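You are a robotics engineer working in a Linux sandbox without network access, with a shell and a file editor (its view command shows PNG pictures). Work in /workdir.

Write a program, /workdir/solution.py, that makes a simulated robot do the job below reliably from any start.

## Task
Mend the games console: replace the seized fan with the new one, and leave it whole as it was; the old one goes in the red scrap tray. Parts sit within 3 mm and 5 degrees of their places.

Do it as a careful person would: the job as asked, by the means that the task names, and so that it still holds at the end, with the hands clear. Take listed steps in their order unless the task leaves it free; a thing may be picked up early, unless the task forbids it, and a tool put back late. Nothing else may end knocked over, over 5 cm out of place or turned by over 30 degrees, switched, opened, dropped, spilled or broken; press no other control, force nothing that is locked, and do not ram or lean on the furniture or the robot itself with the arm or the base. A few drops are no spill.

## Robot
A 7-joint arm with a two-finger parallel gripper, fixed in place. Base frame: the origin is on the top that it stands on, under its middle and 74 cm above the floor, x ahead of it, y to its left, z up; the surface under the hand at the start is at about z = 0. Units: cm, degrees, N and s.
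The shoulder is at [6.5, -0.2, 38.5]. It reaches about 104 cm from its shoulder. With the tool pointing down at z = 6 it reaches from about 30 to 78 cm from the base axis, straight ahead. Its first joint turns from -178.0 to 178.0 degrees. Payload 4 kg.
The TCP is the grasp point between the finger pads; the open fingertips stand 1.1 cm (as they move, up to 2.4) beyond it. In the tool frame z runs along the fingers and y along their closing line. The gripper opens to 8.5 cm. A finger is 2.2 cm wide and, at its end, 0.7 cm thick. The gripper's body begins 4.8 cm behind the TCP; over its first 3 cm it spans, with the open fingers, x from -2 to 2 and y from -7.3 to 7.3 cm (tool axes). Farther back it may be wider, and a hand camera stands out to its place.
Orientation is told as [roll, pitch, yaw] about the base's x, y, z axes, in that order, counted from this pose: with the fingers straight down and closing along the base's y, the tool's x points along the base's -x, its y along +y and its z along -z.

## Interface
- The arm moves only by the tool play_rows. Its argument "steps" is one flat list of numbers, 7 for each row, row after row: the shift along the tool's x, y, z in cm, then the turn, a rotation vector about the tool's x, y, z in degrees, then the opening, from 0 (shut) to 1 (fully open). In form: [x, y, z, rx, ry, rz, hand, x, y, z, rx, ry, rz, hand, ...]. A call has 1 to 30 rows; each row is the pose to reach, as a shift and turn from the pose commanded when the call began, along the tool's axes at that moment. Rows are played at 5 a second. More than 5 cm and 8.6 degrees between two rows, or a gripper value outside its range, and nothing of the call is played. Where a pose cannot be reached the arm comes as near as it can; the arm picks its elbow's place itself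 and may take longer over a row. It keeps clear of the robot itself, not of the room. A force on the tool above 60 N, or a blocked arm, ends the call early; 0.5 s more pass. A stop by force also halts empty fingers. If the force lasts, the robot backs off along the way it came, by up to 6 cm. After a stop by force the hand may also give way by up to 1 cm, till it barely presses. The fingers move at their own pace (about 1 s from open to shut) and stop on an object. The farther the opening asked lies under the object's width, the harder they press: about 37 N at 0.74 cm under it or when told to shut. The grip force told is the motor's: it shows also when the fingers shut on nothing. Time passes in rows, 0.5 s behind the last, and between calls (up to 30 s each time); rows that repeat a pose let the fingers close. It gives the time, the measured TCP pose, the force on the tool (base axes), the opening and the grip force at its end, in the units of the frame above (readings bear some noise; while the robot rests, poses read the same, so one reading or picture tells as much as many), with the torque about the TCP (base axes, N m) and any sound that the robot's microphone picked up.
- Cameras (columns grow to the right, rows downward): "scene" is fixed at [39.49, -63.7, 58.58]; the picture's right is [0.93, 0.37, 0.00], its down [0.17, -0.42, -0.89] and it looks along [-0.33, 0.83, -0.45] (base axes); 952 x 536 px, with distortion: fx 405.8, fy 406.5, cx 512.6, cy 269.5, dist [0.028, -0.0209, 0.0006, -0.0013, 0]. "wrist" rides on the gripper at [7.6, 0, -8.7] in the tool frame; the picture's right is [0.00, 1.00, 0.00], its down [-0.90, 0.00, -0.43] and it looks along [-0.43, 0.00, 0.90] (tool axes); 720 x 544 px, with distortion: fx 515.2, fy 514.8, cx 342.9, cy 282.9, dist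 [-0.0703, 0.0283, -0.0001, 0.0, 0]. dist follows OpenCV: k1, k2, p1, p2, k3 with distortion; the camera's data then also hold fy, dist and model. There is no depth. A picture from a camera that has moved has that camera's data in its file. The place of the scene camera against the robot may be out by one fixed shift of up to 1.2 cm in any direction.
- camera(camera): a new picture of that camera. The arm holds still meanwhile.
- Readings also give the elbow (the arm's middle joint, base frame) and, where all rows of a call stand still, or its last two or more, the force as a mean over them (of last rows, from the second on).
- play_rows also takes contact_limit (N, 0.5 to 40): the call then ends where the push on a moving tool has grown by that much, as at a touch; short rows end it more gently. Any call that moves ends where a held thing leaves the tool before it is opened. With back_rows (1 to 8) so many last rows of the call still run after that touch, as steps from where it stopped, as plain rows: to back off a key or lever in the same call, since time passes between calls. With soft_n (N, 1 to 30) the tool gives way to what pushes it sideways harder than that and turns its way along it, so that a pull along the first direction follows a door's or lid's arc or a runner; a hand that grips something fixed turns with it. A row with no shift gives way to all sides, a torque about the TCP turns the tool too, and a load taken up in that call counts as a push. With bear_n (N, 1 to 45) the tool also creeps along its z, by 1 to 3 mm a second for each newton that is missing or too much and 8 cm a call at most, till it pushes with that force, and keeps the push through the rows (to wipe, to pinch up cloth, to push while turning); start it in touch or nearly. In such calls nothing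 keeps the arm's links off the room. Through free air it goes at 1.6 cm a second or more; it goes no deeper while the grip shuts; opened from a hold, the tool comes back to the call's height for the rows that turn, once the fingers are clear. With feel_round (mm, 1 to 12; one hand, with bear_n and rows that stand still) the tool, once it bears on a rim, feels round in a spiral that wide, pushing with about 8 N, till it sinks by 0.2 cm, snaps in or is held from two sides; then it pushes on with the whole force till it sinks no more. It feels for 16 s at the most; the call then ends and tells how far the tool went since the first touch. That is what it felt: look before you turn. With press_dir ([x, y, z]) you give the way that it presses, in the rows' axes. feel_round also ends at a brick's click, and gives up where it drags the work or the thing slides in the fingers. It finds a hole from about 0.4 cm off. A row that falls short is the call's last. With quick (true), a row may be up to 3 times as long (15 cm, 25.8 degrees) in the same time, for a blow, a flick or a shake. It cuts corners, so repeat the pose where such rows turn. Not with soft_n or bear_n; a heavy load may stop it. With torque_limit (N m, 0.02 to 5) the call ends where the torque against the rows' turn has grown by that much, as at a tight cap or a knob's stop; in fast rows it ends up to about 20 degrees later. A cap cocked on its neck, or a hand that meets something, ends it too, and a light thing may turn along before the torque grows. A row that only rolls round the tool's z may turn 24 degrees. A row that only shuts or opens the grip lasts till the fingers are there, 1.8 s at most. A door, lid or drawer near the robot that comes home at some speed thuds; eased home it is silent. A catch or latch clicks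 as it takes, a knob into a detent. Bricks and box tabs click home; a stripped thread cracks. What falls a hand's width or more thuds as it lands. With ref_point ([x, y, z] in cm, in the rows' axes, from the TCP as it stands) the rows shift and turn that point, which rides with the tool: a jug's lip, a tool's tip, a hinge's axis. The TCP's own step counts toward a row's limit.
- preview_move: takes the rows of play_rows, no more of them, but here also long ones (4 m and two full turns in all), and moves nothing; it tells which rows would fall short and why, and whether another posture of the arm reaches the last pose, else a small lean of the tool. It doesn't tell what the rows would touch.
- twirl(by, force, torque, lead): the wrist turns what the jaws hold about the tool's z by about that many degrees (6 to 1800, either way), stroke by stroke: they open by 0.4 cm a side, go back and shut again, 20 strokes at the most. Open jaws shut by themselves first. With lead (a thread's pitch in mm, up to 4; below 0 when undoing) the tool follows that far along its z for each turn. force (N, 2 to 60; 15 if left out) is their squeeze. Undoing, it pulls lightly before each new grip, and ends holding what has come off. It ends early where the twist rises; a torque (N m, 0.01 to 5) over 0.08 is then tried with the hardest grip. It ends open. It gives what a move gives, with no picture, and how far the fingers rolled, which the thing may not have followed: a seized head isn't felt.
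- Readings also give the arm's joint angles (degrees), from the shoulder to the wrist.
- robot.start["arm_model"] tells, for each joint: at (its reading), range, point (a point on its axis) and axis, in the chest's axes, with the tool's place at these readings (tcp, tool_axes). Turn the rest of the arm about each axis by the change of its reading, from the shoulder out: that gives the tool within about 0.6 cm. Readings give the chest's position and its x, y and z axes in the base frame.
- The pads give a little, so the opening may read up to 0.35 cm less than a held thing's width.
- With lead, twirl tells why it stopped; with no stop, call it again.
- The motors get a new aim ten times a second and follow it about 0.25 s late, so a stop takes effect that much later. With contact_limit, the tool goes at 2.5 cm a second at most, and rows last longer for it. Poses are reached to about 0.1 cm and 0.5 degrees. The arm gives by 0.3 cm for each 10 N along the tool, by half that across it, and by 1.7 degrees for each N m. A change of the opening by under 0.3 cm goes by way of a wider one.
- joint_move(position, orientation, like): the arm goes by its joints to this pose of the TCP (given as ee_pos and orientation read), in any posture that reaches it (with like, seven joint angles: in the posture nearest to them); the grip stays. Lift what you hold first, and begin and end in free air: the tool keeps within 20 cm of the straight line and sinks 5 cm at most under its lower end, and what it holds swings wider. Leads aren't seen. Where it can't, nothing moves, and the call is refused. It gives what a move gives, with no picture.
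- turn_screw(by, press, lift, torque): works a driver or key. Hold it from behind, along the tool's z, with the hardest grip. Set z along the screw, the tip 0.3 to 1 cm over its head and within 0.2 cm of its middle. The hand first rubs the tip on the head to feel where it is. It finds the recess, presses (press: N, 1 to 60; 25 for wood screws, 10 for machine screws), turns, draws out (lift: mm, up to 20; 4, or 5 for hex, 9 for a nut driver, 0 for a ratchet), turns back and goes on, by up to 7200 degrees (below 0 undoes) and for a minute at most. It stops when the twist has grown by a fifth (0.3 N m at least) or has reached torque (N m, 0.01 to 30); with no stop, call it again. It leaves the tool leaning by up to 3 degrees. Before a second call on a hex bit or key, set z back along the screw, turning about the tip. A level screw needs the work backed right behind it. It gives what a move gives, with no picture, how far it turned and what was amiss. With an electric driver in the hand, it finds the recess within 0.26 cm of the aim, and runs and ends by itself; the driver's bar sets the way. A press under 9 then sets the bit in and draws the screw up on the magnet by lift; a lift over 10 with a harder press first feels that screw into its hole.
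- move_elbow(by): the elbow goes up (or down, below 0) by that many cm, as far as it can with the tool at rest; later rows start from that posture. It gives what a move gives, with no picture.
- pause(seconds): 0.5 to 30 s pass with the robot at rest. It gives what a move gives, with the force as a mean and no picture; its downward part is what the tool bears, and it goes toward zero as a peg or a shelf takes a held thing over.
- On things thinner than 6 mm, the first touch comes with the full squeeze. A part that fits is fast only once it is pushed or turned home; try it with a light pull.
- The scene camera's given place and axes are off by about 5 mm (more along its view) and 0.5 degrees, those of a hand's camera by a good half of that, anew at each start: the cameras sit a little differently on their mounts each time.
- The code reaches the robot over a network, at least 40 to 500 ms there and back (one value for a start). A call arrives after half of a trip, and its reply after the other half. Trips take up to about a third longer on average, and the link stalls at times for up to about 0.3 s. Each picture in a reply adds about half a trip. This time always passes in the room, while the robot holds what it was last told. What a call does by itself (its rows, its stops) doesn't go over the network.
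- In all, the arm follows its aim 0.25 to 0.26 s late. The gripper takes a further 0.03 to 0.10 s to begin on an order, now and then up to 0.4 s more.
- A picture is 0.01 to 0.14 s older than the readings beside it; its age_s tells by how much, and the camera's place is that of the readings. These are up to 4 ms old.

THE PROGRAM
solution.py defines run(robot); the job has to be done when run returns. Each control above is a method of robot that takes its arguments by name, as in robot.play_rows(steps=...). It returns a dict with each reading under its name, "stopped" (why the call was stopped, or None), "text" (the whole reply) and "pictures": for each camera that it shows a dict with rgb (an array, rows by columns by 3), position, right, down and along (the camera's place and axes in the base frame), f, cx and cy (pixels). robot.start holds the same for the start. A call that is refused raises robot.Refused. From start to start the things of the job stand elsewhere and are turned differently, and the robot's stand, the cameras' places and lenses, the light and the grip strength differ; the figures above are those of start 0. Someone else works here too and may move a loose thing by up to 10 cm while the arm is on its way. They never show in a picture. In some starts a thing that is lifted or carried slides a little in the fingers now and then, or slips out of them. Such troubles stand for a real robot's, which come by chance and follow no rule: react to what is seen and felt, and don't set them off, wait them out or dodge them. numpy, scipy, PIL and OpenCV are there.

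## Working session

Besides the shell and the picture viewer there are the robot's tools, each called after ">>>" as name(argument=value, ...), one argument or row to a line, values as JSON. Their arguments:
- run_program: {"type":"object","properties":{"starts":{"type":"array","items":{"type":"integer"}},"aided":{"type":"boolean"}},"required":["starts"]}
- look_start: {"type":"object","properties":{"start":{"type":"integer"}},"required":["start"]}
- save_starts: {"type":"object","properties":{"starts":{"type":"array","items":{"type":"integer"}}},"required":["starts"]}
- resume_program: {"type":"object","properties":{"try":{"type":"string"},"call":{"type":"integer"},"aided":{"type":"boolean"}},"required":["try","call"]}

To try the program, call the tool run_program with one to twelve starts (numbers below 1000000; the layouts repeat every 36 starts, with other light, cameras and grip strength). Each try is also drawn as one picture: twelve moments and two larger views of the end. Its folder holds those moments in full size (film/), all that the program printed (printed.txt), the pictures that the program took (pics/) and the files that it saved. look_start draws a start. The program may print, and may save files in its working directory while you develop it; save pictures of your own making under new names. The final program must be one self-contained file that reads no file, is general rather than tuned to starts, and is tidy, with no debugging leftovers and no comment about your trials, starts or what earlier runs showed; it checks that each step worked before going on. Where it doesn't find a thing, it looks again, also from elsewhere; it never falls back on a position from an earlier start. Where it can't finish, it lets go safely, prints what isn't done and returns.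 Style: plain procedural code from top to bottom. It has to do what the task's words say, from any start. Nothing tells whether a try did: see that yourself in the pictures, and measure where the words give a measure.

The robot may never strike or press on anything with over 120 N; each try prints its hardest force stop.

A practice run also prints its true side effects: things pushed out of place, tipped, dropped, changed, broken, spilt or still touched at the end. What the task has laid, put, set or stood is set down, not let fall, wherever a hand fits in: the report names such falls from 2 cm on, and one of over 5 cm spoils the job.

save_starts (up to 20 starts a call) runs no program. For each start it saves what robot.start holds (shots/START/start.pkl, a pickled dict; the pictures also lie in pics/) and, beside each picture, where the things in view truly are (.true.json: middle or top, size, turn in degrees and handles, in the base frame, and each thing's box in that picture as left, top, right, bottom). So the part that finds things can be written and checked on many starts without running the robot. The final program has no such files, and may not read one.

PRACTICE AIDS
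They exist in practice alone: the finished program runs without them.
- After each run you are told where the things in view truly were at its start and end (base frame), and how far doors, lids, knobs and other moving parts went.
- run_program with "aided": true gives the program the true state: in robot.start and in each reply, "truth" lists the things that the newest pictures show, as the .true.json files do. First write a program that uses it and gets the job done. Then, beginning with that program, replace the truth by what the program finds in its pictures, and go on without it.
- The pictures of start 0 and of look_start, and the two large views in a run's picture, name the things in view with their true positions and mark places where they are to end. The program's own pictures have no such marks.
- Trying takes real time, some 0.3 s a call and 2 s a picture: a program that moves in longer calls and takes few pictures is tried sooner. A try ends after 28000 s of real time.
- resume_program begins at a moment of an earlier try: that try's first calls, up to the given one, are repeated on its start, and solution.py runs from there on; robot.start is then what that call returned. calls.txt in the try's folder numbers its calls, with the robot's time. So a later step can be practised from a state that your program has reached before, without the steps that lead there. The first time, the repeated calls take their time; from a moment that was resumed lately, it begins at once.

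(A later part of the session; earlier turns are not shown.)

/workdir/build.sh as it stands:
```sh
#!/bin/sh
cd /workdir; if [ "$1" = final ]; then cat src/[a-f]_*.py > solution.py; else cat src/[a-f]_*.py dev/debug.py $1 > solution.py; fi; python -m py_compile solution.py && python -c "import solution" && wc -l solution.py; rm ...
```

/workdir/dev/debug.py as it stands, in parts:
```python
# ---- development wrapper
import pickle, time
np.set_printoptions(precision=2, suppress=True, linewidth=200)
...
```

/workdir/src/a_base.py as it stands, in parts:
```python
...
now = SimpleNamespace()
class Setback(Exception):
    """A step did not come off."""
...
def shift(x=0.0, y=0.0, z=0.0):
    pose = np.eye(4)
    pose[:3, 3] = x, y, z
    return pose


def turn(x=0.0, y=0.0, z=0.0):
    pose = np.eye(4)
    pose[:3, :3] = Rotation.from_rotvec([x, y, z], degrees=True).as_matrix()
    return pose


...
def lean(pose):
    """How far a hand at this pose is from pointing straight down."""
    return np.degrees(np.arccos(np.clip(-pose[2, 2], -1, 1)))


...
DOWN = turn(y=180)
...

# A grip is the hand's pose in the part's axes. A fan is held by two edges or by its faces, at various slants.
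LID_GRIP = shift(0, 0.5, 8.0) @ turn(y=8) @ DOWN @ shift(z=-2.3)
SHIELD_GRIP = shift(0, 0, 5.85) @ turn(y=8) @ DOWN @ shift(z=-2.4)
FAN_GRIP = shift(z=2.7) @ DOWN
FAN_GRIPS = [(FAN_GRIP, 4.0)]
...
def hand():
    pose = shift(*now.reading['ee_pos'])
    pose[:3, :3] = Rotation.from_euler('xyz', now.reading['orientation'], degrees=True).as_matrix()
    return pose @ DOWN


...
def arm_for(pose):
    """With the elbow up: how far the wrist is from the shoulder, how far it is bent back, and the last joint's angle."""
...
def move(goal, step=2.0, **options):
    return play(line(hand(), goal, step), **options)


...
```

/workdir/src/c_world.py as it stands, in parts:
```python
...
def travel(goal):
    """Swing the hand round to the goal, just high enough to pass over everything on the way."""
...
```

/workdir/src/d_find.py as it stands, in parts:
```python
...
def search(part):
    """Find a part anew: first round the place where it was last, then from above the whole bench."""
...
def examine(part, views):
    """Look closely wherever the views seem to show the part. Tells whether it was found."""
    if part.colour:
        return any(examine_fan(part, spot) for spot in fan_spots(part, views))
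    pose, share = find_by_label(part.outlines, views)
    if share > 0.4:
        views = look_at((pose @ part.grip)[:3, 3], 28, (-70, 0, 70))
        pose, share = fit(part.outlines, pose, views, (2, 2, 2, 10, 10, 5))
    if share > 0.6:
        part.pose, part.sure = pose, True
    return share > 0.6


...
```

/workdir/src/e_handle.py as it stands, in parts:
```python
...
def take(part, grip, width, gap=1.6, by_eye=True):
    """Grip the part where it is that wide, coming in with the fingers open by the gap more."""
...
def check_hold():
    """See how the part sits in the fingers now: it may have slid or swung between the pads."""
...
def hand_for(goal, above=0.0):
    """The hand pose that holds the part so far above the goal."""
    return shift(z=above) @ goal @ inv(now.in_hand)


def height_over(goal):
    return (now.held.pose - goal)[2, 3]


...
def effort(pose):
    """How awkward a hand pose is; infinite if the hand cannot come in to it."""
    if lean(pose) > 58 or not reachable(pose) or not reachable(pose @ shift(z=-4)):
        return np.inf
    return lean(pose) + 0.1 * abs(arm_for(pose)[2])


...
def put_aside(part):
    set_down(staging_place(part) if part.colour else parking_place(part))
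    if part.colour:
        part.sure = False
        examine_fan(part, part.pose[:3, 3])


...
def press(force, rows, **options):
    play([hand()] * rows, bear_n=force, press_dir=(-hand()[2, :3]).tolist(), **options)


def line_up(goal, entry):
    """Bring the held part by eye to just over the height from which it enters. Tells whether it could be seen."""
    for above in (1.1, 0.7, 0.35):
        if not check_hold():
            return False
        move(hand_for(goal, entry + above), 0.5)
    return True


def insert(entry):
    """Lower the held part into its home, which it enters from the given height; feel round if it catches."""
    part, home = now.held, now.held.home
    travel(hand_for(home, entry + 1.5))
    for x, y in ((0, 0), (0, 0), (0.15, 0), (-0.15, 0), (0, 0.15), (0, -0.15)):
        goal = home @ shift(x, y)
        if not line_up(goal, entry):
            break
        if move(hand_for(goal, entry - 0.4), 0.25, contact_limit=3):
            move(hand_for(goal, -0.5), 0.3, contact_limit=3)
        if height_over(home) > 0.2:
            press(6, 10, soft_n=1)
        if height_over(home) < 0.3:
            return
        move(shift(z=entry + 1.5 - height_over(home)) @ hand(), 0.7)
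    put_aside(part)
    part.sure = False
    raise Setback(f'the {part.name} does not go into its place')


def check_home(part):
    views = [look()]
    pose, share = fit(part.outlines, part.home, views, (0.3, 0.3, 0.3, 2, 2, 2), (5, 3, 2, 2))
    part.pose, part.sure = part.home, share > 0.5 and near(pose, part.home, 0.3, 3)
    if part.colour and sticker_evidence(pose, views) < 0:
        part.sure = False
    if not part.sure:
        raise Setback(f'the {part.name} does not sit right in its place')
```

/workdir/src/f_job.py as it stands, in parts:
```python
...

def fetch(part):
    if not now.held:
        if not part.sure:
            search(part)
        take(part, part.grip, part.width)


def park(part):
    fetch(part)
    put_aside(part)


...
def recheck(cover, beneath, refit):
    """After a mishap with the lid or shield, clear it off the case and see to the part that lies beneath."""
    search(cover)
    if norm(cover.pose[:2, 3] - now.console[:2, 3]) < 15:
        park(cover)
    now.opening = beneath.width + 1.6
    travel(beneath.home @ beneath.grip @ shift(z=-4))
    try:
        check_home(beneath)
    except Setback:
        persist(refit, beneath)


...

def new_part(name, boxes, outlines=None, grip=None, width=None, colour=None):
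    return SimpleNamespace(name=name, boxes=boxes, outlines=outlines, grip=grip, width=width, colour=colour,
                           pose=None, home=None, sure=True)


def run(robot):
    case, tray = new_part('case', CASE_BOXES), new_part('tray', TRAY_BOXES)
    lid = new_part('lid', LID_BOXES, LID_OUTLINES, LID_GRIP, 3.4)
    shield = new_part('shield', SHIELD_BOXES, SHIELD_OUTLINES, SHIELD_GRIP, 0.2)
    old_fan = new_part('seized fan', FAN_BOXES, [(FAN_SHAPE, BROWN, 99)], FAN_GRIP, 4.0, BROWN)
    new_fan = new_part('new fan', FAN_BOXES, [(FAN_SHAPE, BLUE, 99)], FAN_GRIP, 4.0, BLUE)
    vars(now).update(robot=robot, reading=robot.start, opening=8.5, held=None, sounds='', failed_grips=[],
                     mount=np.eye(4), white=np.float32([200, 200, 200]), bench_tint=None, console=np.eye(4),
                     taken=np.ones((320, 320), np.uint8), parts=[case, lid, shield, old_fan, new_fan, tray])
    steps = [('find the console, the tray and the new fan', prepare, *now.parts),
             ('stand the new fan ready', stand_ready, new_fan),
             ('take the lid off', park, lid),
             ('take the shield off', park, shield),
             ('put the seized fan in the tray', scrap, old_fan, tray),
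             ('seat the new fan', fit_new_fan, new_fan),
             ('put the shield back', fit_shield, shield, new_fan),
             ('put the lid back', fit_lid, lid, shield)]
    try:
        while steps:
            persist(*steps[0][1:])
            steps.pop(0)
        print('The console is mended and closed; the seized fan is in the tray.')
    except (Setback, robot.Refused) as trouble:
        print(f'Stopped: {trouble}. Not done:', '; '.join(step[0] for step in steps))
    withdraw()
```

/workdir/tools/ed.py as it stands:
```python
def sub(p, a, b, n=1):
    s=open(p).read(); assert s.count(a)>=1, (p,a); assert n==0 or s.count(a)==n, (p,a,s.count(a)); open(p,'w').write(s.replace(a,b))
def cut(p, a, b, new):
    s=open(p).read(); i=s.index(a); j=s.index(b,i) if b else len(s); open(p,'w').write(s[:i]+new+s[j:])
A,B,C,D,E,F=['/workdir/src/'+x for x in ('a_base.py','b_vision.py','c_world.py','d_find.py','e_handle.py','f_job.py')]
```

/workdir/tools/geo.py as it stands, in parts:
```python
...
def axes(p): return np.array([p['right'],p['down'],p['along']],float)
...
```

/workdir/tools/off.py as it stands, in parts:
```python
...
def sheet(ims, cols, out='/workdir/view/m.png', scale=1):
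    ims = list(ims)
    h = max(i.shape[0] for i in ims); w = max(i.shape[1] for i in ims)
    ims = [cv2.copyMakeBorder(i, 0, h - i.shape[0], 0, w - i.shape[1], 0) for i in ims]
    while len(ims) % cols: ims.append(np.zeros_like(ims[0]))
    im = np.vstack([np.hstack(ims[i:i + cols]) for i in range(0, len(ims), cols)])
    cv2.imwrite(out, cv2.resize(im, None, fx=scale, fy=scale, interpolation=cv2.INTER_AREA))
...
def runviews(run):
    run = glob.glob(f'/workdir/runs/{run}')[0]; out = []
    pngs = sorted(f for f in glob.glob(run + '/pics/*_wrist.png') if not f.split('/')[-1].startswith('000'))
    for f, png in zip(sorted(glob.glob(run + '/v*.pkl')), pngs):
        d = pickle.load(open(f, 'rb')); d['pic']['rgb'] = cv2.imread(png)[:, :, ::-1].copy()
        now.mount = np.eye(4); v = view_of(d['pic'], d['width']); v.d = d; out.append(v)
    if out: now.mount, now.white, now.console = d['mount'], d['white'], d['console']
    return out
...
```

>>> run_program(
  starts=[11,15,16,17,21,32],
  aided=true,
)

```text
start 11: the program ran to its end; ended at 227 s after 162 calls; force stops 0; side effects: none; picture: runs/024_start11/film.png
truly, at the start (base frame, cm): new fan middle [13.1, 42.8, 0.6], turned -43.0 degrees; console lid middle [22.3, 68.0, 6.3], turned -90.0 degrees; red scrap tray top [31.3, 49.0, 0.4], turned -90.0 degrees; fan holder middle [19.0, 45.8, 0.9], turned -62.0 degrees; red scrap tray middle [31.3, 49.0, 1.3], turned -90.0 degrees; shaft sleeve middle [17.0, 21.5, 2.1], turned -90.0 degrees; dust washer middle [22.6, 21.5, 1.9], turned -90.0 degrees; ball top middle [28.2, 21.5, 3.0], turned -90.0 degrees; peg holder middle [22.6, 21.5, 1.2], turned -90.0 degrees; memory card middle [35.3, 21.5, 3.3], turned -90.0 degrees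; leaflet middle [48.1, 60.3, 13.3], turned -88.0 degrees
truly, at the end (base frame, cm): console lid middle [22.3, 68.0, 6.3], turned -90.0 degrees; seized fan middle [31.4, 49.2, 2.4], turned -90.0 degrees; red scrap tray top [31.3, 49.0, 0.4], turned -90.0 degrees; leaflet middle [48.1, 60.3, 13.3], turned -88.0 degrees; red scrap tray middle [31.3, 49.0, 1.3], turned -90.0 degrees; fan holder middle [19.0, 45.8, 0.9], turned -62.0 degrees
solution.py:1098: UserWarning: Gimbal lock detected. Setting third angle to zero since it is not possible to uniquely determine all angles.
  def partinfo(p): return '%s share %.2f v%d' % (rel(p.pose), DBG.last, DBG.n)
The console is mended and closed; the seized fan is in the tray. | real 220 s, 46 views

start 15: the program ran to its end; ended at 285 s after 195 calls; force stops 0; side effects: none; picture: runs/024_start15/film.png
truly, at the start (base frame, cm): new fan middle [17.3, 41.5, 0.6], turned -140.0 degrees; console lid middle [27.3, 63.0, 6.3], turned -90.0 degrees; red scrap tray top [36.3, 44.0, 0.4], turned -90.0 degrees
truly, at the end (base frame, cm): console lid middle [27.3, 63.0, 6.3], turned -90.0 degrees; seized fan middle [36.2, 44.2, 2.4], turned -91.0 degrees; red scrap tray top [36.3, 44.0, 0.4], turned -90.0 degrees; red scrap tray middle [36.3, 44.0, 1.3], turned -90.0 degrees; fan holder middle [23.7, 40.2, 0.9], turned -113.0 degrees; leaflet middle [57.6, 67.2, 13.3], turned -85.0 degrees
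solution.py:1098: UserWarning: Gimbal lock detected. Setting third angle to zero since it is not possible to uniquely determine all angles.
  def partinfo(p): return '%s share %.2f v%d' % (rel(p.pose), DBG.last, DBG.n)
 shield is not where it was;  lid slipped out of the fingers; The console is mended and closed; the seized fan is in the tray. | real 258 s, 59 views

start 16: the program ran to its end; ended at 196 s after 148 calls; force stops 0; side effects: none; picture: runs/024_start16/film.png
truly, at the start (base frame, cm): new fan middle [19.5, 42.2, 2.4], turned -87.0 degrees; console lid middle [27.3, 63.0, 6.3], turned -90.0 degrees; red scrap tray top [36.3, 44.0, 0.4], turned -90.0 degrees
truly, at the end (base frame, cm): console lid middle [27.3, 63.0, 6.3], turned -90.0 degrees; seized fan middle [36.4, 44.1, 2.4], turned -90.0 degrees; red scrap tray top [36.3, 44.0, 0.4], turned -90.0 degrees; red scrap tray middle [36.3, 44.0, 1.3], turned -90.0 degrees; fan holder middle [24.8, 40.5, 0.9], turned -88.0 degrees; leaflet middle [58.3, 68.0, 13.3], turned -94.0 degrees
The console is mended and closed; the seized fan is in the tray. | real 186 s, 42 views

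start 17: the program ran to its end; ended at 210 s after 154 calls; force stops 0; side effects: none; picture: runs/024_start17/film.png
truly, at the start (base frame, cm): new fan middle [49.7, 10.1, 2.0], turned 28.0 degrees; console lid middle [70.9, 32.3, 6.3], turned -135.0 degrees; red scrap tray top [63.9, 12.5, 0.4], turned -135.0 degrees
truly, at the end (base frame, cm): console lid middle [70.9, 32.3, 6.3], turned -135.0 degrees; seized fan middle [63.8, 12.5, 2.4], turned -136.0 degrees; red scrap tray top [63.9, 12.5, 0.4], turned -135.0 degrees; fan holder middle [55.7, 22.8, 0.9], turned -135.0 degrees; red scrap tray middle [63.9, 12.5, 1.3], turned -135.0 degrees; leaflet middle [99.3, 22.3, 13.3], turned -145.0 degrees
The console is mended and closed; the seized fan is in the tray. | real 185 s, 44 views

start 21: the program ran to its end; ended at 217 s after 159 calls; force stops 0; side effects: none; picture: runs/024_start21/film.png
truly, at the start (base frame, cm): new fan middle [47.2, 15.7, 2.0], turned -5.0 degrees; console lid middle [70.9, 32.3, 6.3], turned -135.0 degrees; red scrap tray top [63.9, 12.5, 0.4], turned -135.0 degrees
truly, at the end (base frame, cm): console lid middle [70.9, 32.3, 6.3], turned -135.0 degrees; seized fan middle [64.1, 12.7, 2.4], turned -135.0 degrees; red scrap tray top [63.9, 12.5, 0.4], turned -135.0 degrees; fan holder middle [55.7, 22.8, 0.9], turned -135.0 degrees; red scrap tray middle [63.9, 12.5, 1.3], turned -135.0 degrees; leaflet middle [90.8, 7.8, 13.3], turned -135.0 degrees
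The console is mended and closed; the seized fan is in the tray. | real 202 s, 44 views

start 32: the program ran to its end; ended at 296 s after 179 calls; force stops 0; side effects: none; picture: runs/024_start32/film.png
truly, at the start (base frame, cm): new fan middle [22.8, 44.9, 1.0], turned 165.0 degrees; console lid middle [22.3, 68.0, 6.3], turned -90.0 degrees; red scrap tray top [31.3, 49.0, 0.4], turned -90.0 degrees; memory card middle [35.3, 21.5, 3.3], turned -90.0 degrees; ball top middle [28.2, 21.5, 3.0], turned -90.0 degrees; dust washer middle [22.6, 21.5, 1.9], turned -90.0 degrees; peg holder middle [22.6, 21.5, 1.2], turned -90.0 degrees; shaft sleeve middle [17.0, 21.5, 2.1], turned -90.0 degrees; red scrap tray middle [31.3, 49.0, 1.3], turned -90.0 degrees; fan holder middle [16.9, 45.7, 0.9], turned -105.0 degrees; arcade stick case middle [23.3, 1.0, 4.5], turned -90.0 degrees; leaflet middle [54.2, 1.0, 13.3], turned -90.0 degrees
truly, at the end (base frame, cm): console lid middle [22.3, 68.0, 6.3], turned -90.0 degrees; seized fan middle [31.4, 49.2, 2.4], turned -90.0 degrees; red scrap tray top [31.3, 49.0, 0.4], turned -90.0 degrees; leaflet middle [43.6, 78.2, 13.3], turned -90.0 degrees; red scrap tray middle [31.3, 49.0, 1.3], turned -90.0 degrees; fan holder middle [16.9, 45.7, 0.9], turned -105.0 degrees
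solution.py:1124: UserWarning: Gimbal lock detected. Setting third angle to zero since it is not possible to uniquely determine all angles.
  wrap('set_down', lambda r, g: rel(g))
solution.py:1098: UserWarning: Gimbal lock detected. Setting third angle to zero since it is not possible to uniquely determine all angles.
  def partinfo(p): return '%s share %.2f v%d' % (rel(p.pose), DBG.last, DBG.n)
The console is mended and closed; the seized fan is in the tray. | real 243 s, 50 views
```

```bash
cd /workdir && sed -i 's/^import pickle, time/import pickle, time, warnings; warnings.simplefilter("ignore")/' dev/debug.py; cat > tools/ev.sh <<'EOF'
#!/bin/sh
grep -v '^      ' /workdir/runs/$1/log.txt | grep -v "${2:-check_hold\|confirm .* ->\|press}" | cut -c1-${3:-200}
EOF
chmod +x tools/ev.sh; tools/ev.sh 024_start15; echo; tools/ev.sh 024_start32 | head -14; grep -B6 -A3 "slipped" runs/024_start15/log.txt | cut -c1-220 | head -12
```

```text
[ 44.0] calibrate -> (array([ 27.34,  62.98,   0.  ,   0.  ,   0.  , -90.02]), array([ 0.18,  0.16,  0.02, -0.21, -0.01, -0.  ]), 0.95)
[ 58.0] examine_fan new fan -> (np.True_, '[  21.55   -9.97    0.6  -145.41  -90.      0.  ] share 0.58 v13', ([17.3, 41.5, 0.6], -140.0, 90))
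[ 58.0] best_grip new fan -> (array([  2.09,   0.  ,   1.46, 180.  , -55.  , 180.  ]), (4.0, 1.6), 'lean 35')
[ 72.8] take new fan -> ('grip', array([  2.09,   0.  ,   1.46, 180.  , -55.  , 180.  ]), array([ 0.03, -0.04, -0.1 , -0.26,  0.04, -0.1 ]), 4.0)
[ 86.8] set_down -> [  6. -13.   2.   0.   0. -90.]
[ 99.5] examine_fan new fan -> (np.True_, '[  5.85 -13.13   1.95   0.85  -0.19 -90.48] share 0.79 v18', ([14.2, 57.2, 2.0], -180.0, 0))
[ 99.5] best_grip new fan -> (array([  0. ,   0. ,   2.7, 180. ,   0. , 180. ]), (4.0, 1.6), 'lean 1')
[111.2] take lid -> ('grip', array([  0.32,   0.5 ,  10.28, 180.  ,  -8.  , 180.  ]), array([-0.01, -0.08, -0.07, -0.13,  0.16,  0.32]), 3.4)
[121.9] set_down -> [-10.  -19.   -3.2   0.    0.   -0. ]
[129.5] take shield -> ('grip', array([  0.33,   0.  ,   8.23, 180.  ,  -8.  , 180.  ]), array([ 0.01, -0.12,  0.02, -0.26, -0.4 , -0.16]), 0.18)
[139.7] set_down -> [ 10.  -25.   -4.6   0.    0.   -0. ]
[147.2] take seized fan -> ('grip', array([  0. ,   0. ,   2.7, 180. ,   0. , 180. ]), array([-0.05, -0.01, -0.07,  0.4 ,  0.1 , -0.02]), 4.0)
[150.8] locate_tray tray -> [ 18.99   9.03   0.     0.     0.   179.95]
[159.4] set_down -> [18.99  9.03  2.4   0.    0.   -0.05]
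[161.7] locate_tray tray -> [ 18.98   9.06   0.     0.     0.   179.92]
[161.7] best_grip new fan -> (array([  0. ,   0. ,   2.7, 180. ,   0. , 180. ]), (4.0, 1.6), 'lean 1')
[170.5] take new fan -> ('grip', array([  0. ,   0. ,   2.7, 180. ,   0. , 180. ]), array([ 0.07, -0.  , -0.02,  0.33,  0.18, -0.37]), 4.0)
[182.9] insert -> [ 0.05  0.01 -0.08 -0.19  0.06  0.1 ]
[185.7] check_home new fan -> [ 6.2  0.   3.4  0.   0.  -0. ] share 0.81 v32
[189.0] !! confirm the shield is not where it was share 0.00 v33
[189.0] !! take the shield is not where it was share 0.00 v33
Trying again: the shield is not where it was
[204.8] search shield -> ('[ 16.61 -26.03  -4.56   0.13  -0.    -0.15] share 0.98 v38', ([1.2, 46.4, 1.3], -90.0, 0))
[208.9] check_home new fan -> [ 6.2  0.   3.4  0.   0.  -0. ] share 0.83 v39
[217.7] take shield -> ('grip', array([  0.33,   0.  ,   8.23, 180.  ,  -8.  , 180.  ]), array([ 0.02, -0.09,  0.03, -0.3 ,  0.33,  0.14]), 0.21)
[228.1] insert -> [ 0.01 -0.01 -0.01 -0.1   0.04  0.2 ]
[230.5] check_home shield -> [ 0.01  0.03  0.07 -0.08  0.3   0.07] share 0.96 v45
[238.7] take lid -> ('grip', array([  0.32,   0.5 ,  10.28, 180.  ,  -8.  , 180.  ]), array([ 0.06, -0.12, -0.13, -0.1 ,  0.25,  0.22]), 3.41)
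[240.8] !! insert the lid slipped out of the fingers share 0.93 v47
Trying again: the lid slipped out of the fingers
[255.8] search lid -> ('[ -9.88 -18.47  -3.21  -0.01   0.05  -0.62] share 0.97 v52', ([8.8, 72.9, 3.1], -91.0, 0))
[259.3] check_home shield -> [ 0.01  0.03  0.07 -0.08  0.3   0.07] share 0.95 v53
[267.7] take lid -> ('grip', array([  0.32,   0.5 ,  10.28, 180.  ,  -8.  , 180.  ]), array([ 0.01,  0.02, -0.  ,  0.18,  0.48,  0.12]), 3.38)
[277.3] insert -> [-0.04  0.    0.16 -0.16  0.16 -0.02]
[282.7] check_home lid -> [-0.    0.01  0.01 -0.08  0.14  0.06] share 0.94 v59
The console is mended and closed; the seized fan is in the tray.

[ 54.4] calibrate -> (array([ 22.26,  67.95,   0.  ,   0.  ,   0.  , -90.12]), array([ 0.12, -0.01, -0.76, -0.26,  0.09, -0.1 ]), 0.97)
[ 67.7] examine_fan new fan -> (np.True_, '[  23.1     0.52    1.08   12.39   77.48 -114.83] share 0.82 v14', ([22.8, 44.9, 1.0], 165.0, 99))
[ 67.7] best_grip new fan -> (array([ -2.15,   0.  ,   0.78, 180.  , -70.  ,  -0.  ]), (4.0, 0.8), 'lean 8')
[ 78.7] take new fan -> ('grip', array([ -2.15,   0.  ,   0.78, 180.  , -70.  ,  -0.  ]), array([-0.02, -0.02, -0.01,  0.03,  0.01,  0.19]), 4.02)
[ 91.3] set_down -> [  32.    11.     0.6 -150.    90.     0. ]
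[104.6] examine_fan new fan -> (np.True_, '[ 31.91  11.02   0.6  -59.8   90.     0.  ] share 0.54 v19', ([33.2, 36.1, 0.6], 110.0, 90))
[104.6] best_grip new fan -> (array([ -2.09,   0.  ,   1.46, 180.  , -55.  ,  -0.  ]), (4.0, 1.6), 'lean 35')
[118.9] take new fan -> ('grip', array([ -2.09,   0.  ,   1.46, 180.  , -55.  ,  -0.  ]), array([-0.06, -0.  ,  0.02,  0.46, -0.06, -0.06]), 4.03)
[133.4] set_down -> [28. 19.  2.  0.  0. 30.]
[145.3] examine_fan new fan -> (np.True_, '[  27.96   19.01    2.01 -179.23   -0.26   30.05] share 0.84 v24', ([41.2, 40.0, 2.0], -60.0, 180))
[145.3] best_grip new fan -> (array([  0. ,   0. ,   2.7, 180. ,   0. , 180. ]), (4.0, 1.6), 'lean 1')
[159.4] take lid -> ('grip', array([  0.32,   0.5 ,  10.28, 180.  ,  -8.  , 180.  ]), array([-0.05, -0.01,  0.01, -0.02,  0.03, -0.41]), 3.4)
[170.7] set_down -> [  0.  -19.   -3.2   0.    0.    0. ]
[179.8] take shield -> ('grip', array([  0.33,   0.  ,   8.23, 180.  ,  -8.  , 180.  ]), array([-0.02,  0.03, -0.03, -0.16, -0.19,  0.2 ]), 0.22)
       235.9 play_ [8.75, 72.51, 7.67] [0.0, 8.2, -89.8] F [-0.6, -0.1, 0.1] w 4.97 J [85 72 -7 44  8 56 -1]  
       236.9 play_ [8.66, 72.66, 7.1] [0.0, 8.3, -90.3] F [-1.0, 0.5, -0.3] w 4.97 J [86 72 -7 44  7 56 -1]  
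[236.9] confirm lid -> [-10.04 -19.04  -3.21  -0.07   0.15  -0.05] share 0.93 v47
       238.7 play_ [8.69, 72.72, 7.2] [0.0, 8.4, -90.3] F [-0.4, -2.2, 1.0] w 3.41 J [85 72 -7 44  7 56 -1]  
[238.7] take lid -> ('grip', array([  0.32,   0.5 ,  10.28, 180.  ,  -8.  , 180.  ]), array([ 0.06, -0.12, -0.13, -0.1 ,  0.25,  0.22]), 3.41)
       240.8 play_ [13.01, 71.09, 12.73] [0.1, 8.3, -90.3] F [1.1, -0.1, 1.1] w 0.0 J [81 66 -8 48  8 58  2] stopped in row 7: the held thing left the tool; the commanded pose is now the measured one stopped in row 7: th
[240.8] !! insert the lid slipped out of the fingers share 0.93 v47
Trying again: the lid slipped out of the fingers
       243.1 play_ [8.62, 70.49, 28.02] [7.5, 6.3, -44.8] F [0.1, 0.4, -0.2] w 8.54 J [ 82  56 -17  44  16  73  40]  
       247.5 play_ [16.3, 69.94, 28.11] [-7.9, 6.3, -145.9] F [0.3, 0.9, 0.1] w 8.54 J [ 81  54   0  44  -1  72 -46]  
       249.3 play_ [11.42, 70.16, 24.55] [-9.1, 3.6, -162.9] F [0.3, 0.4, 0.7] w 8.54 J [ 87  55   4  48  -4  67 -66]  
```

View /workdir/runs/024_start15/film.png

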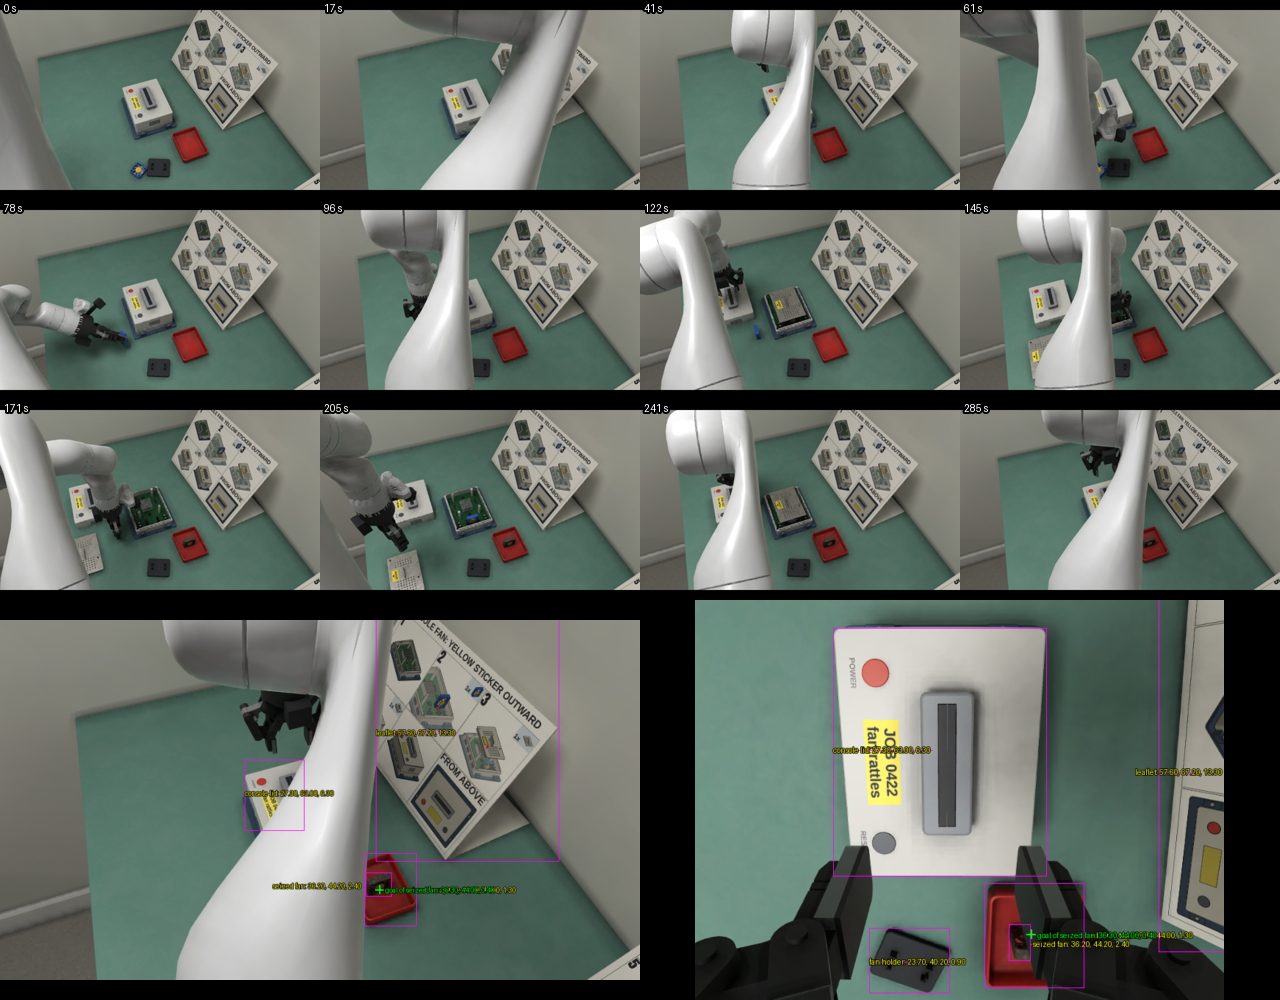

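```bash
cd /workdir && python - <<'EOF'
exec(open('/workdir/tools/ed.py').read())
cut(A,"# A grip is the hand","FAN_GRIP = ",'''# A grip is the hand's pose in the part's axes. The lid is held by its slot, the shield by its tab, and a fan
# by two edges or by its faces; each at various slants, the usual one first.
SLANTS = [shift(z=abs(slant) / 55) @ turn(y=slant) @ DOWN for slant in (8, 20, -5, 32, -17)]
LID_GRIPS = [shift(0, 0.5, 7.85) @ slant @ shift(z=-2.3) for slant in SLANTS]
SHIELD_GRIPS = [shift(z=5.7) @ slant @ shift(z=-2.4) for slant in SLANTS]
''')
sub(F,'''        take(part, part.grip, part.width)
''','''        grips = [part.grip] + [grip for grip in part.grips for grip in (grip, grip @ turn(z=180))]
''') if 0 else None
cut(F,"def fetch(","def park(",'''def fetch(cover):
    if not now.held:
        if not cover.sure:
            search(cover)
        grips = [grip for grip in cover.grips if effort(cover.pose @ grip) < np.inf]
        take(cover, (grips or cover.grips)[0], cover.width)


''')
sub(F,"beneath.home @ beneath.grip @","beneath.home @ beneath.grips[0] @")
sub(F,"grip=None, width=None, colour=None):","grips=None, width=None, colour=None):")
sub(F,"grip=grip, width=width","grips=grips, width=width")
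sub(F,"LID_GRIP,","LID_GRIPS,"); sub(F,"SHIELD_GRIP,","SHIELD_GRIPS,"); sub(F,"99)], FAN_GRIP,","99)], [FAN_GRIP],",2)
sub(D,"(pose @ part.grip)[:3, 3]","(pose @ part.grips[0])[:3, 3]")
cut(E,"def insert(","def check_home(",'''def seat(goal, entry):
    """Line the held part up by eye over the goal and lower it in. Tells whether it went home."""
    for above in (1.1, 0.7, 0.35):
        if not check_hold():
            return False
        move(hand_for(goal, entry + above), 0.5)
    if move(hand_for(goal, entry - 0.4), 0.25, contact_limit=3):
        move(hand_for(goal, -0.5), 0.3, contact_limit=3)
    if height_over(goal) > 0.2:
        press(6, 10, soft_n=1)
    return height_over(goal) < 0.3


def insert(entry):
    """Bring the held part into its home, which it enters from the given height; try round about if it catches."""
    part, home = now.held, now.held.home
    if arm_for(hand_for(home, entry + 1.5))[0] < 72.6 and lean(hand_for(home)) < 25:
        travel(hand_for(home, entry + 1.5))
        for x, y in ((0, 0), (0, 0), (0.15, 0), (-0.15, 0), (0, 0.15), (0, -0.15)):
            if seat(home @ shift(x, y), entry):
                return
            move(shift(z=entry + 1.5 - height_over(home)) @ hand(), 0.7)
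    put_aside(part)
    part.sure = False
    raise Setback(f'the {part.name} does not go into its place')


''')
cut(E,"def line_up(","def seat(","")
EOF
cat > dev/inj1.py <<'EOF'
INJECT = {'park lid': [(1,10)], 'park shield': [(1,11)], 'scrap seized fan': [(1,22)], 'fit_new_fan new fan': [(1,16)], 'fit_shield shield': [(5,14)], 'fit_lid lid': [(5,12)]}
SALT = 1
EOF
./build.sh dev/inj1.py
```

```text
1141 solution.py
```

>>> run_program(
  starts=[4,6,8,9,10,14],
  aided=true,
)

```text
start 4: the program ran to its end; ended at 409 s after 239 calls; force stops 0; side effects: none; picture: runs/025_start4/film.png
truly, at the start (base frame, cm): new fan middle [9.4, 47.5, 2.0], turned -137.0 degrees; console lid middle [22.3, 58.0, 6.3], turned -90.0 degrees; red scrap tray top [31.3, 39.0, 0.4], turned -90.0 degrees
truly, at the end (base frame, cm): new fan middle [9.4, 47.5, 2.0], turned -137.0 degrees; steel shield middle [-2.6, 44.0, 1.3], turned -90.0 degrees; console lid middle [3.3, 63.9, 3.1], turned -90.0 degrees; seized fan middle [21.4, 54.8, 2.0], turned -6.0 degrees; red scrap tray top [31.3, 39.0, 0.4], turned -90.0 degrees; fan holder middle [18.3, 40.5, 0.9], turned -90.0 degrees; red scrap tray middle [31.3, 39.0, 1.3], turned -90.0 degrees; leaflet middle [50.3, 55.3, 13.3], turned -89.0 degrees
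 lid slipped out of the fingers;  shield slipped out of the fingers;  seized fan slipped out of the fingers;  fingers met something beside the seized fan;  fingers met something beside the seized fan;  fingers met something beside the seized fan;  seized fan is not where it was;  fingers met something beside the seized fan;  fingers met something beside the seized fan; Stopped: the fingers met something beside the seized fan. Not done: put the seized fan in the tray; seat the new fan; put the shie | real 300 s, 81 views

start 6: the program ran to its end; ended at 479 s after 328 calls; force stops 0; side effects: none; picture: runs/025_start6/film.png
truly, at the start (base frame, cm): new fan middle [15.4, 52.8, 2.0], turned 176.0 degrees; console lid middle [27.3, 63.0, 6.3], turned -90.0 degrees; red scrap tray top [36.3, 44.0, 0.4], turned -90.0 degrees; fan holder middle [23.3, 45.5, 0.9], turned -90.0 degrees; shaft sleeve middle [22.0, 16.5, 2.1], turned -90.0 degrees; red scrap tray middle [36.3, 44.0, 1.3], turned -90.0 degrees
truly, at the end (base frame, cm): console lid middle [27.3, 63.0, 6.3], turned -90.0 degrees; seized fan middle [36.4, 44.1, 2.4], turned 89.0 degrees; red scrap tray top [36.2, 44.0, 0.4], turned -90.0 degrees; fan holder middle [23.3, 45.5, 0.9], turned -90.0 degrees; red scrap tray middle [36.2, 44.0, 1.3], turned -90.0 degrees; leaflet middle [56.0, 55.9, 13.3], turned -82.0 degrees
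 lid slipped out of the fingers;  shield slipped out of the fingers;  seized fan slipped out of the fingers;  hand did not get to its place;  new fan is not where it was;  new fan slipped out of the fingers;  shield slipped out of the fingers;  lid slipped out of the fingers; The console is mended and closed; the seized fan is in the tray. | real 381 s, 110 views

start 8: the program ran to its end; ended at 289 s after 183 calls; force stops 0; side effects: none; picture: runs/025_start8/film.png
truly, at the start (base frame, cm): new fan middle [30.9, 39.7, 2.0], turned 151.0 degrees; console lid middle [27.3, 68.0, 6.3], turned -90.0 degrees; red scrap tray top [36.3, 49.0, 0.4], turned -90.0 degrees; fan holder middle [23.3, 50.5, 0.9], turned -90.0 degrees; shaft sleeve middle [22.0, 21.5, 2.1], turned -90.0 degrees; red scrap tray middle [36.3, 49.0, 1.3], turned -90.0 degrees
truly, at the end (base frame, cm): new fan middle [48.7, 45.7, 2.0], turned -55.0 degrees; steel shield middle [12.3, 48.0, 1.3], turned -90.0 degrees; console lid middle [8.3, 68.1, 3.1], turned -90.0 degrees; seized fan middle [36.5, 49.0, 1.0], turned 88.0 degrees; red scrap tray top [36.3, 49.0, 0.4], turned -90.0 degrees; red scrap tray middle [36.3, 49.0, 1.3], turned -90.0 degrees; memory card middle [40.3, 21.5, 3.3], turned -90.0 degrees; ball top middle [33.2, 21.5, 3.0], turned -90.0 degrees; fan holder middle [23.3, 50.4, 0.9], turned -90.0 degrees; dust washer middle [27.6, 21.5, 1.9], turned -90.0 degrees; peg holder middle [27.6, 21.5, 1.2], turned -90.0 degrees; leaflet middle [49.5, 77.9, 13.3], turned -95.0 degrees; shaft sleeve middle [22.0, 21.5, 2.1], turned -90.0 degrees; leaflet middle [59.8, 1.5, 13.3], turned -91.0 degrees
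 lid slipped out of the fingers;  shield slipped out of the fingers;  seized fan slipped out of the fingers;  new fan slipped out of the fingers; Trying again: something is in the way of the new fan;  hand did not get to its place;  hand did not get to its place;  hand did not get to its place;  hand did not get to its place;  hand did not get to its place; Stopped: the hand did not get to its place. Not done: seat the new fan; put the shield back; put the lid back | real 231 s, 54 views

start 9: the program ran to its end; ended at 1888 s after 934 calls; force stops 0; side effects: con worn was dropped, not set down; picture: runs/025_start9/film.png
truly, at the start (base frame, cm): new fan middle [14.1, 32.4, 2.0], turned -28.0 degrees; console lid middle [22.3, 63.0, 6.3], turned -90.0 degrees; red scrap tray top [31.3, 44.0, 0.4], turned -90.0 degrees; fan holder middle [18.3, 45.5, 0.9], turned -90.0 degrees; red scrap tray middle [31.3, 44.0, 1.3], turned -90.0 degrees; shaft sleeve middle [17.0, 16.5, 2.1], turned -90.0 degrees; ball top middle [28.2, 16.5, 3.0], turned -90.0 degrees; dust washer middle [22.6, 16.5, 1.9], turned -90.0 degrees; peg holder middle [22.6, 16.5, 1.2], turned -90.0 degrees; memory card middle [35.3, 16.5, 3.3], turned -90.0 degrees; leaflet middle [49.5, 53.6, 13.3], turned -96.0 degrees
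truly, at the end (base frame, cm): new fan middle [-6.8, 49.0, 0.6], turned 21.0 degrees; steel shield middle [3.1, 41.1, 1.3], turned -90.0 degrees; console lid middle [5.4, 59.2, 3.1], turned -90.0 degrees; seized fan middle [30.7, 43.3, 2.4], turned -112.0 degrees; red scrap tray top [31.3, 44.0, 0.4], turned -90.0 degrees; fan holder middle [18.3, 45.5, 0.9], turned -90.0 degrees
 lid slipped out of the fingers;  lid was not found;  lid was not found;  shield slipped out of the fingers;  seized fan slipped out of the fingers;  new fan slipped out of the fingers;  new fan could not be turned the right way round;  new fan could not be turned the right way round;  new fan could not be turned the right way round;  new fan could not be turned the right way round;  new fan could not be turned the right way round;  new fan could not be turned the right way round; Stopped: the new fan could not be turned the right way round. Not done: seat the new fan; put the shield back; put the lid back | real 1233 s, 251 views

start 10: the program ran to its end; ended at 538 s after 365 calls; force stops 0; side effects: con worn was dropped, not set down; picture: runs/025_start10/film.png
truly, at the start (base frame, cm): new fan middle [10.6, 59.5, 2.0], turned 155.0 degrees; console lid middle [22.3, 63.0, 6.3], turned -90.0 degrees; red scrap tray top [31.3, 44.0, 0.4], turned -90.0 degrees
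truly, at the end (base frame, cm): console lid middle [22.3, 63.0, 6.3], turned -90.0 degrees; seized fan middle [32.5, 42.3, 1.0], turned 128.0 degrees; red scrap tray top [31.3, 44.0, 0.4], turned -90.0 degrees; leaflet middle [42.5, 76.4, 13.3], turned -89.0 degrees; fan holder middle [18.3, 45.5, 0.9], turned -90.0 degrees; red scrap tray middle [31.3, 44.0, 1.3], turned -90.0 degrees
 lid slipped out of the fingers;  lid was not found;  shield slipped out of the fingers;  seized fan slipped out of the fingers;  new fan is not where it was;  new fan slipped out of the fingers;  shield slipped out of the fingers;  lid slipped out of the fingers; The console is mended and closed; the seized fan is in the tray. | real 406 s, 122 views

start 14: the program ran to its end; ended at 730 s after 417 calls; force stops 0; side effects: none; picture: runs/025_start14/film.png
truly, at the start (base frame, cm): new fan middle [12.9, 59.5, 2.0], turned -27.0 degrees; console lid middle [27.3, 63.0, 6.3], turned -90.0 degrees; red scrap tray top [36.3, 44.0, 0.4], turned -90.0 degrees; fan holder middle [23.3, 45.5, 0.9], turned -90.0 degrees; red scrap tray middle [36.3, 44.0, 1.3], turned -90.0 degrees; shaft sleeve middle [22.0, 16.5, 2.1], turned -90.0 degrees; dust washer middle [27.6, 16.5, 1.9], turned -90.0 degrees; peg holder middle [27.6, 16.5, 1.2], turned -90.0 degrees; ball top middle [33.2, 16.5, 3.0], turned -90.0 degrees
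truly, at the end (base frame, cm): 
 lid slipped out of the fingers;  shield slipped out of the fingers;  seized fan slipped out of the fingers;  new fan is not where it was;  new fan slipped out of the fingers;  shield slipped out of the fingers;  shield was not found;  lid slipped out of the fingers;  lid was not found;  lid was not found;  lid was not found;  lid was not found;  lid was not found;  lid was not found; Stopped: the lid was not found. Not done: put the lid back | real 500 s, 161 views
```

```bash
cd /workdir && tools/ev.sh 025_start4 'check_hold\|press\|Trying' 190 | sed -n 4,40p
```

```text
[ 63.9] confirm lid -> [-0.05 -0.02 -0.01  0.2   0.1   0.01] share 0.93 v13
[ 67.4] confirm lid -> [ 0.   -0.04  0.02  0.22 -0.01  0.06] share 0.93 v14
[ 69.3] take lid -> ('grip', array([  0.32,   0.5 ,  10.27, 180.  ,  -8.  , 180.  ]), array([ 0.02,  0.  , -0.  ,  0.04, -0.09, -0.07]), 3.41)
Injected lid row 6 hand [ -4.  -10.4  14.5]
[ 72.9] !! set_down the lid slipped out of the fingers share 0.93 v14
[ 88.4] search lid -> ('[ 0.25  0.23  0.47 -2.01  1.8  -1.91] share 0.96 v19', ([22.7, 57.6, 6.8], -92.0, 3))
[ 91.4] confirm lid -> [ 0.2   0.2   0.5  -1.9   1.92 -1.87] share 0.94 v20
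[ 94.7] confirm lid -> [ 0.23  0.2   0.54 -1.89  1.87 -1.9 ] share 0.93 v21
[ 96.4] take lid -> ('grip', array([  0.32,   0.5 ,  10.27, 180.  ,  -8.  , 180.  ]), array([-0.01,  0.05,  0.01,  0.39, -0.06, -0.02]), 3.41)
[107.8] set_down -> [ -6.  -19.   -3.2   0.    0.   -0. ]
[110.3] confirm shield -> [-0.03 -0.02  0.06  0.4   0.09 -0.  ] share 0.95 v23
[113.9] confirm shield -> [-0.05 -0.03  0.08  0.13  0.11  0.08] share 0.95 v24
[115.5] take shield -> ('grip', array([  0.33,   0.  ,   8.22, 180.  ,  -8.  , 180.  ]), array([-0.05, -0.06,  0.03, -0.34,  0.29, -0.16]), 0.19)
Injected shield row 7 hand [  6.9 -16.2  10.9]
[119.2] !! set_down the shield slipped out of the fingers share 0.95 v24
[134.9] search shield -> ('[  3.53 -11.32  -0.68  -7.47  -0.22  -0.83] share 0.96 v29', ([11.7, 54.4, 5.2], -91.0, 8))
[138.3] confirm shield -> [  3.49 -11.38  -0.59  -7.37  -0.02  -0.84] share 0.96 v30
[141.7] confirm shield -> [  3.49 -11.39  -0.6   -7.67   0.04  -0.83] share 0.95 v31
[143.6] take shield -> ('grip', array([  0.33,   0.  ,   8.22, 180.  ,  -8.  , 180.  ]), array([ 0.11, -0.02,  0.02, -0.13,  0.12, -0.08]), 0.2)
[153.4] set_down -> [ 14.  -25.   -4.6   0.    0.   -0. ]
[161.4] take seized fan -> ('grip', array([  0. ,   0. ,   2.7, 180. ,   0. , 180. ]), array([ 0.03, -0.04,  0.02,  0.3 ,  0.2 ,  0.34]), 4.02)
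Injected seized fan row 2 hand [ 9.5  2.5 11.4]
[164.3] !! locate_tray the seized fan slipped out of the fingers share 0.95 v32
[184.2] examine_fan seized fan -> (np.True_, '[  3.23  -0.95   1.9   90.74 -89.58 -95.46] share 0.64 v37', ([21.4, 54.8, 2.0], -6.0, 90))
[184.2] search seized fan -> ('[  3.23  -0.95   1.9   90.74 -89.58 -95.46] share 0.64 v37', ([21.4, 54.8, 2.0], -6.0, 90))
[191.9] locate_tray tray -> [  19.02    8.94    0.      0.      0.   -179.98]
[191.9] best_grip seized fan -> (array([  1.95,   0.  ,   0.  ,   0.  , -90.  ,   0.  ]), (4.0, 1.6), 'lean 0')
[195.6] confirm seized fan -> [  3.21  -0.94   1.89  89.58 -89.59 -93.94] share 0.66 v39
[198.9] !! take the fingers met something beside the seized fan share 0.66 v39
[219.8] examine_fan seized fan -> (np.True_, '[   3.23   -0.95    1.91 -141.31  -89.18 -133.29] share 0.56 v44', ([21.4, 54.8, 2.0], -6.0, 90))
[219.8] search seized fan -> ('[   3.23   -0.95    1.91 -141.31  -89.18 -133.29] share 0.56 v44', ([21.4, 54.8, 2.0], -6.0, 90))
[227.2] locate_tray tray -> [  19.      8.92    0.      0.      0.   -180.  ]
[227.2] best_grip seized fan -> (array([  1.95,   0.  ,   0.  ,   0.  , -90.  ,   0.  ]), (4.0, 1.6), 'lean 1')
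[231.0] confirm seized fan -> [   3.17   -1.      1.9    37.97  -89.17 -132.15] share 0.58 v46
[234.6] !! take the fingers met something beside the seized fan share 0.58 v46
[254.4] examine_fan seized fan -> (np.True_, '[   3.22   -0.95    1.89 -150.42  -89.05   55.65] share 0.57 v51', ([21.4, 54.8, 2.0], -6.0, 90))
[254.4] search seized fan -> ('[   3.22   -0.95    1.89 -150.42  -89.05   55.65] share 0.57 v51', ([21.4, 54.8, 2.0], -6.0, 90))
```

```bash
cd /workdir && grep -n -A14 "best_grip seized" runs/025_start4/log.txt | head -16 | cut -c1-190; cat > tools/show.py <<'EOF'
__name__='x'
exec(open('/workdir/tools/fanfit.py').read())
V=runviews(sys.argv[1]); ks=[int(k) for k in sys.argv[2].split(',')]
ims=[]
for k in ks:
    im=(255*(V[k-1].lens['rgb'][:,:,::-1]/255.)**0.75).astype(np.uint8).copy(); cv2.putText(im,'v%d %s'%(k,V[k-1].d['tag']),(5,25),0,0.8,(0,0,255),2); ims.append(im)
sheet(ims,min(len(ks),int(sys.argv[3]) if len(sys.argv)>3 else 3),scale=float(sys.argv[4]) if len(sys.argv)>4 else 0.6)
EOF
```

```text
115:[191.9] best_grip seized fan -> (array([  1.95,   0.  ,   0.  ,   0.  , -90.  ,   0.  ]), (4.0, 1.6), 'lean 0')
116-       195.6 play_ [21.38, 54.83, 7.75] [0.3, -0.2, -94.3] F [-0.1, 0.6, 0.0] w 5.61 J [ 83  58  16  80 -18  45  24]  
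117-[195.6] confirm seized fan -> [  3.21  -0.94   1.89  89.58 -89.59 -93.94] share 0.66 v39
118-       196.7 play_ [20.99, 54.89, 7.19] [-0.8, 0.5, -93.8] F [-6.6, -4.1, 18.8] w 5.91 J [ 82  58  14  80 -19  44  26]  
119-       197.8 play_ [20.82, 54.93, 7.09] [-1.3, 0.7, -93.9] F [0.0, 0.1, 0.0] w 6.32 J [ 81  58  13  81 -19  44  26] stopped in row 3: the force on the tool changed by as much as was aske
120-       198.9 play_ [21.07, 54.77, 11.2] [-0.9, 0.5, -93.9] F [0.0, 0.1, 0.7] w 5.57 J [ 82  54  14  80 -17  48  24]  
121-[198.9] !! take the fingers met something beside the seized fan share 0.66 v39
122-Trying again: the fingers met something beside the seized fan
123-       201.1 play_ [18.47, 58.95, 27.87] [0.1, 0.3, -55.4] F [0.2, 0.5, 0.6] w 8.51 J [81 46  8 62 -6 73 50]  
124-       205.6 play_ [26.03, 56.78, 28.13] [0.2, -0.3, -155.9] F [0.6, 1.6, -1.1] w 8.51 J [ 84  48  31  61 -23  77 -32]  
125-       207.1 move_ [26.01, 56.79, 28.1] [0.3, -0.3, -155.8] F [0.3, -0.3, -0.5] w 8.51 J [ 81  47  24  61 -18  76 -35]  out of reach, approached as far as the arm can: row 1
126-       209.7 play_ [20.88, 55.03, 11.86] [0.1, 0.1, 154.2] F [-0.4, -0.1, -0.2] w 8.51 J [ 91  56  31  80 -32  54 -78]  
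127-       211.4 move_ [20.89, 55.05, 11.95] [0.0, 0.1, 154.4] F [-0.1, -0.2, -0.1] w 8.51 J [ 84  54  17  79 -18  50 -88]  out of reach, approached as far as the arm can: row 1
128-       215.5 play_ [21.22, 54.08, 12.05] [0.0, 0.0, -105.6] F [-0.3, -0.3, 0.5] w 8.51 J [69 53 -9 81 10 48 -7]  
129-       219.8 play_ [21.88, 54.62, 12.04] [0.0, 0.1, -5.8] F [-0.7, 0.5, 0.2] w 8.51 J [ 56  58 -34  78  35  54  76]  
--
```

```bash
cd /workdir && python tools/show.py 025_start4 35,36,39 3 0.75
```

```text
(no output)
```

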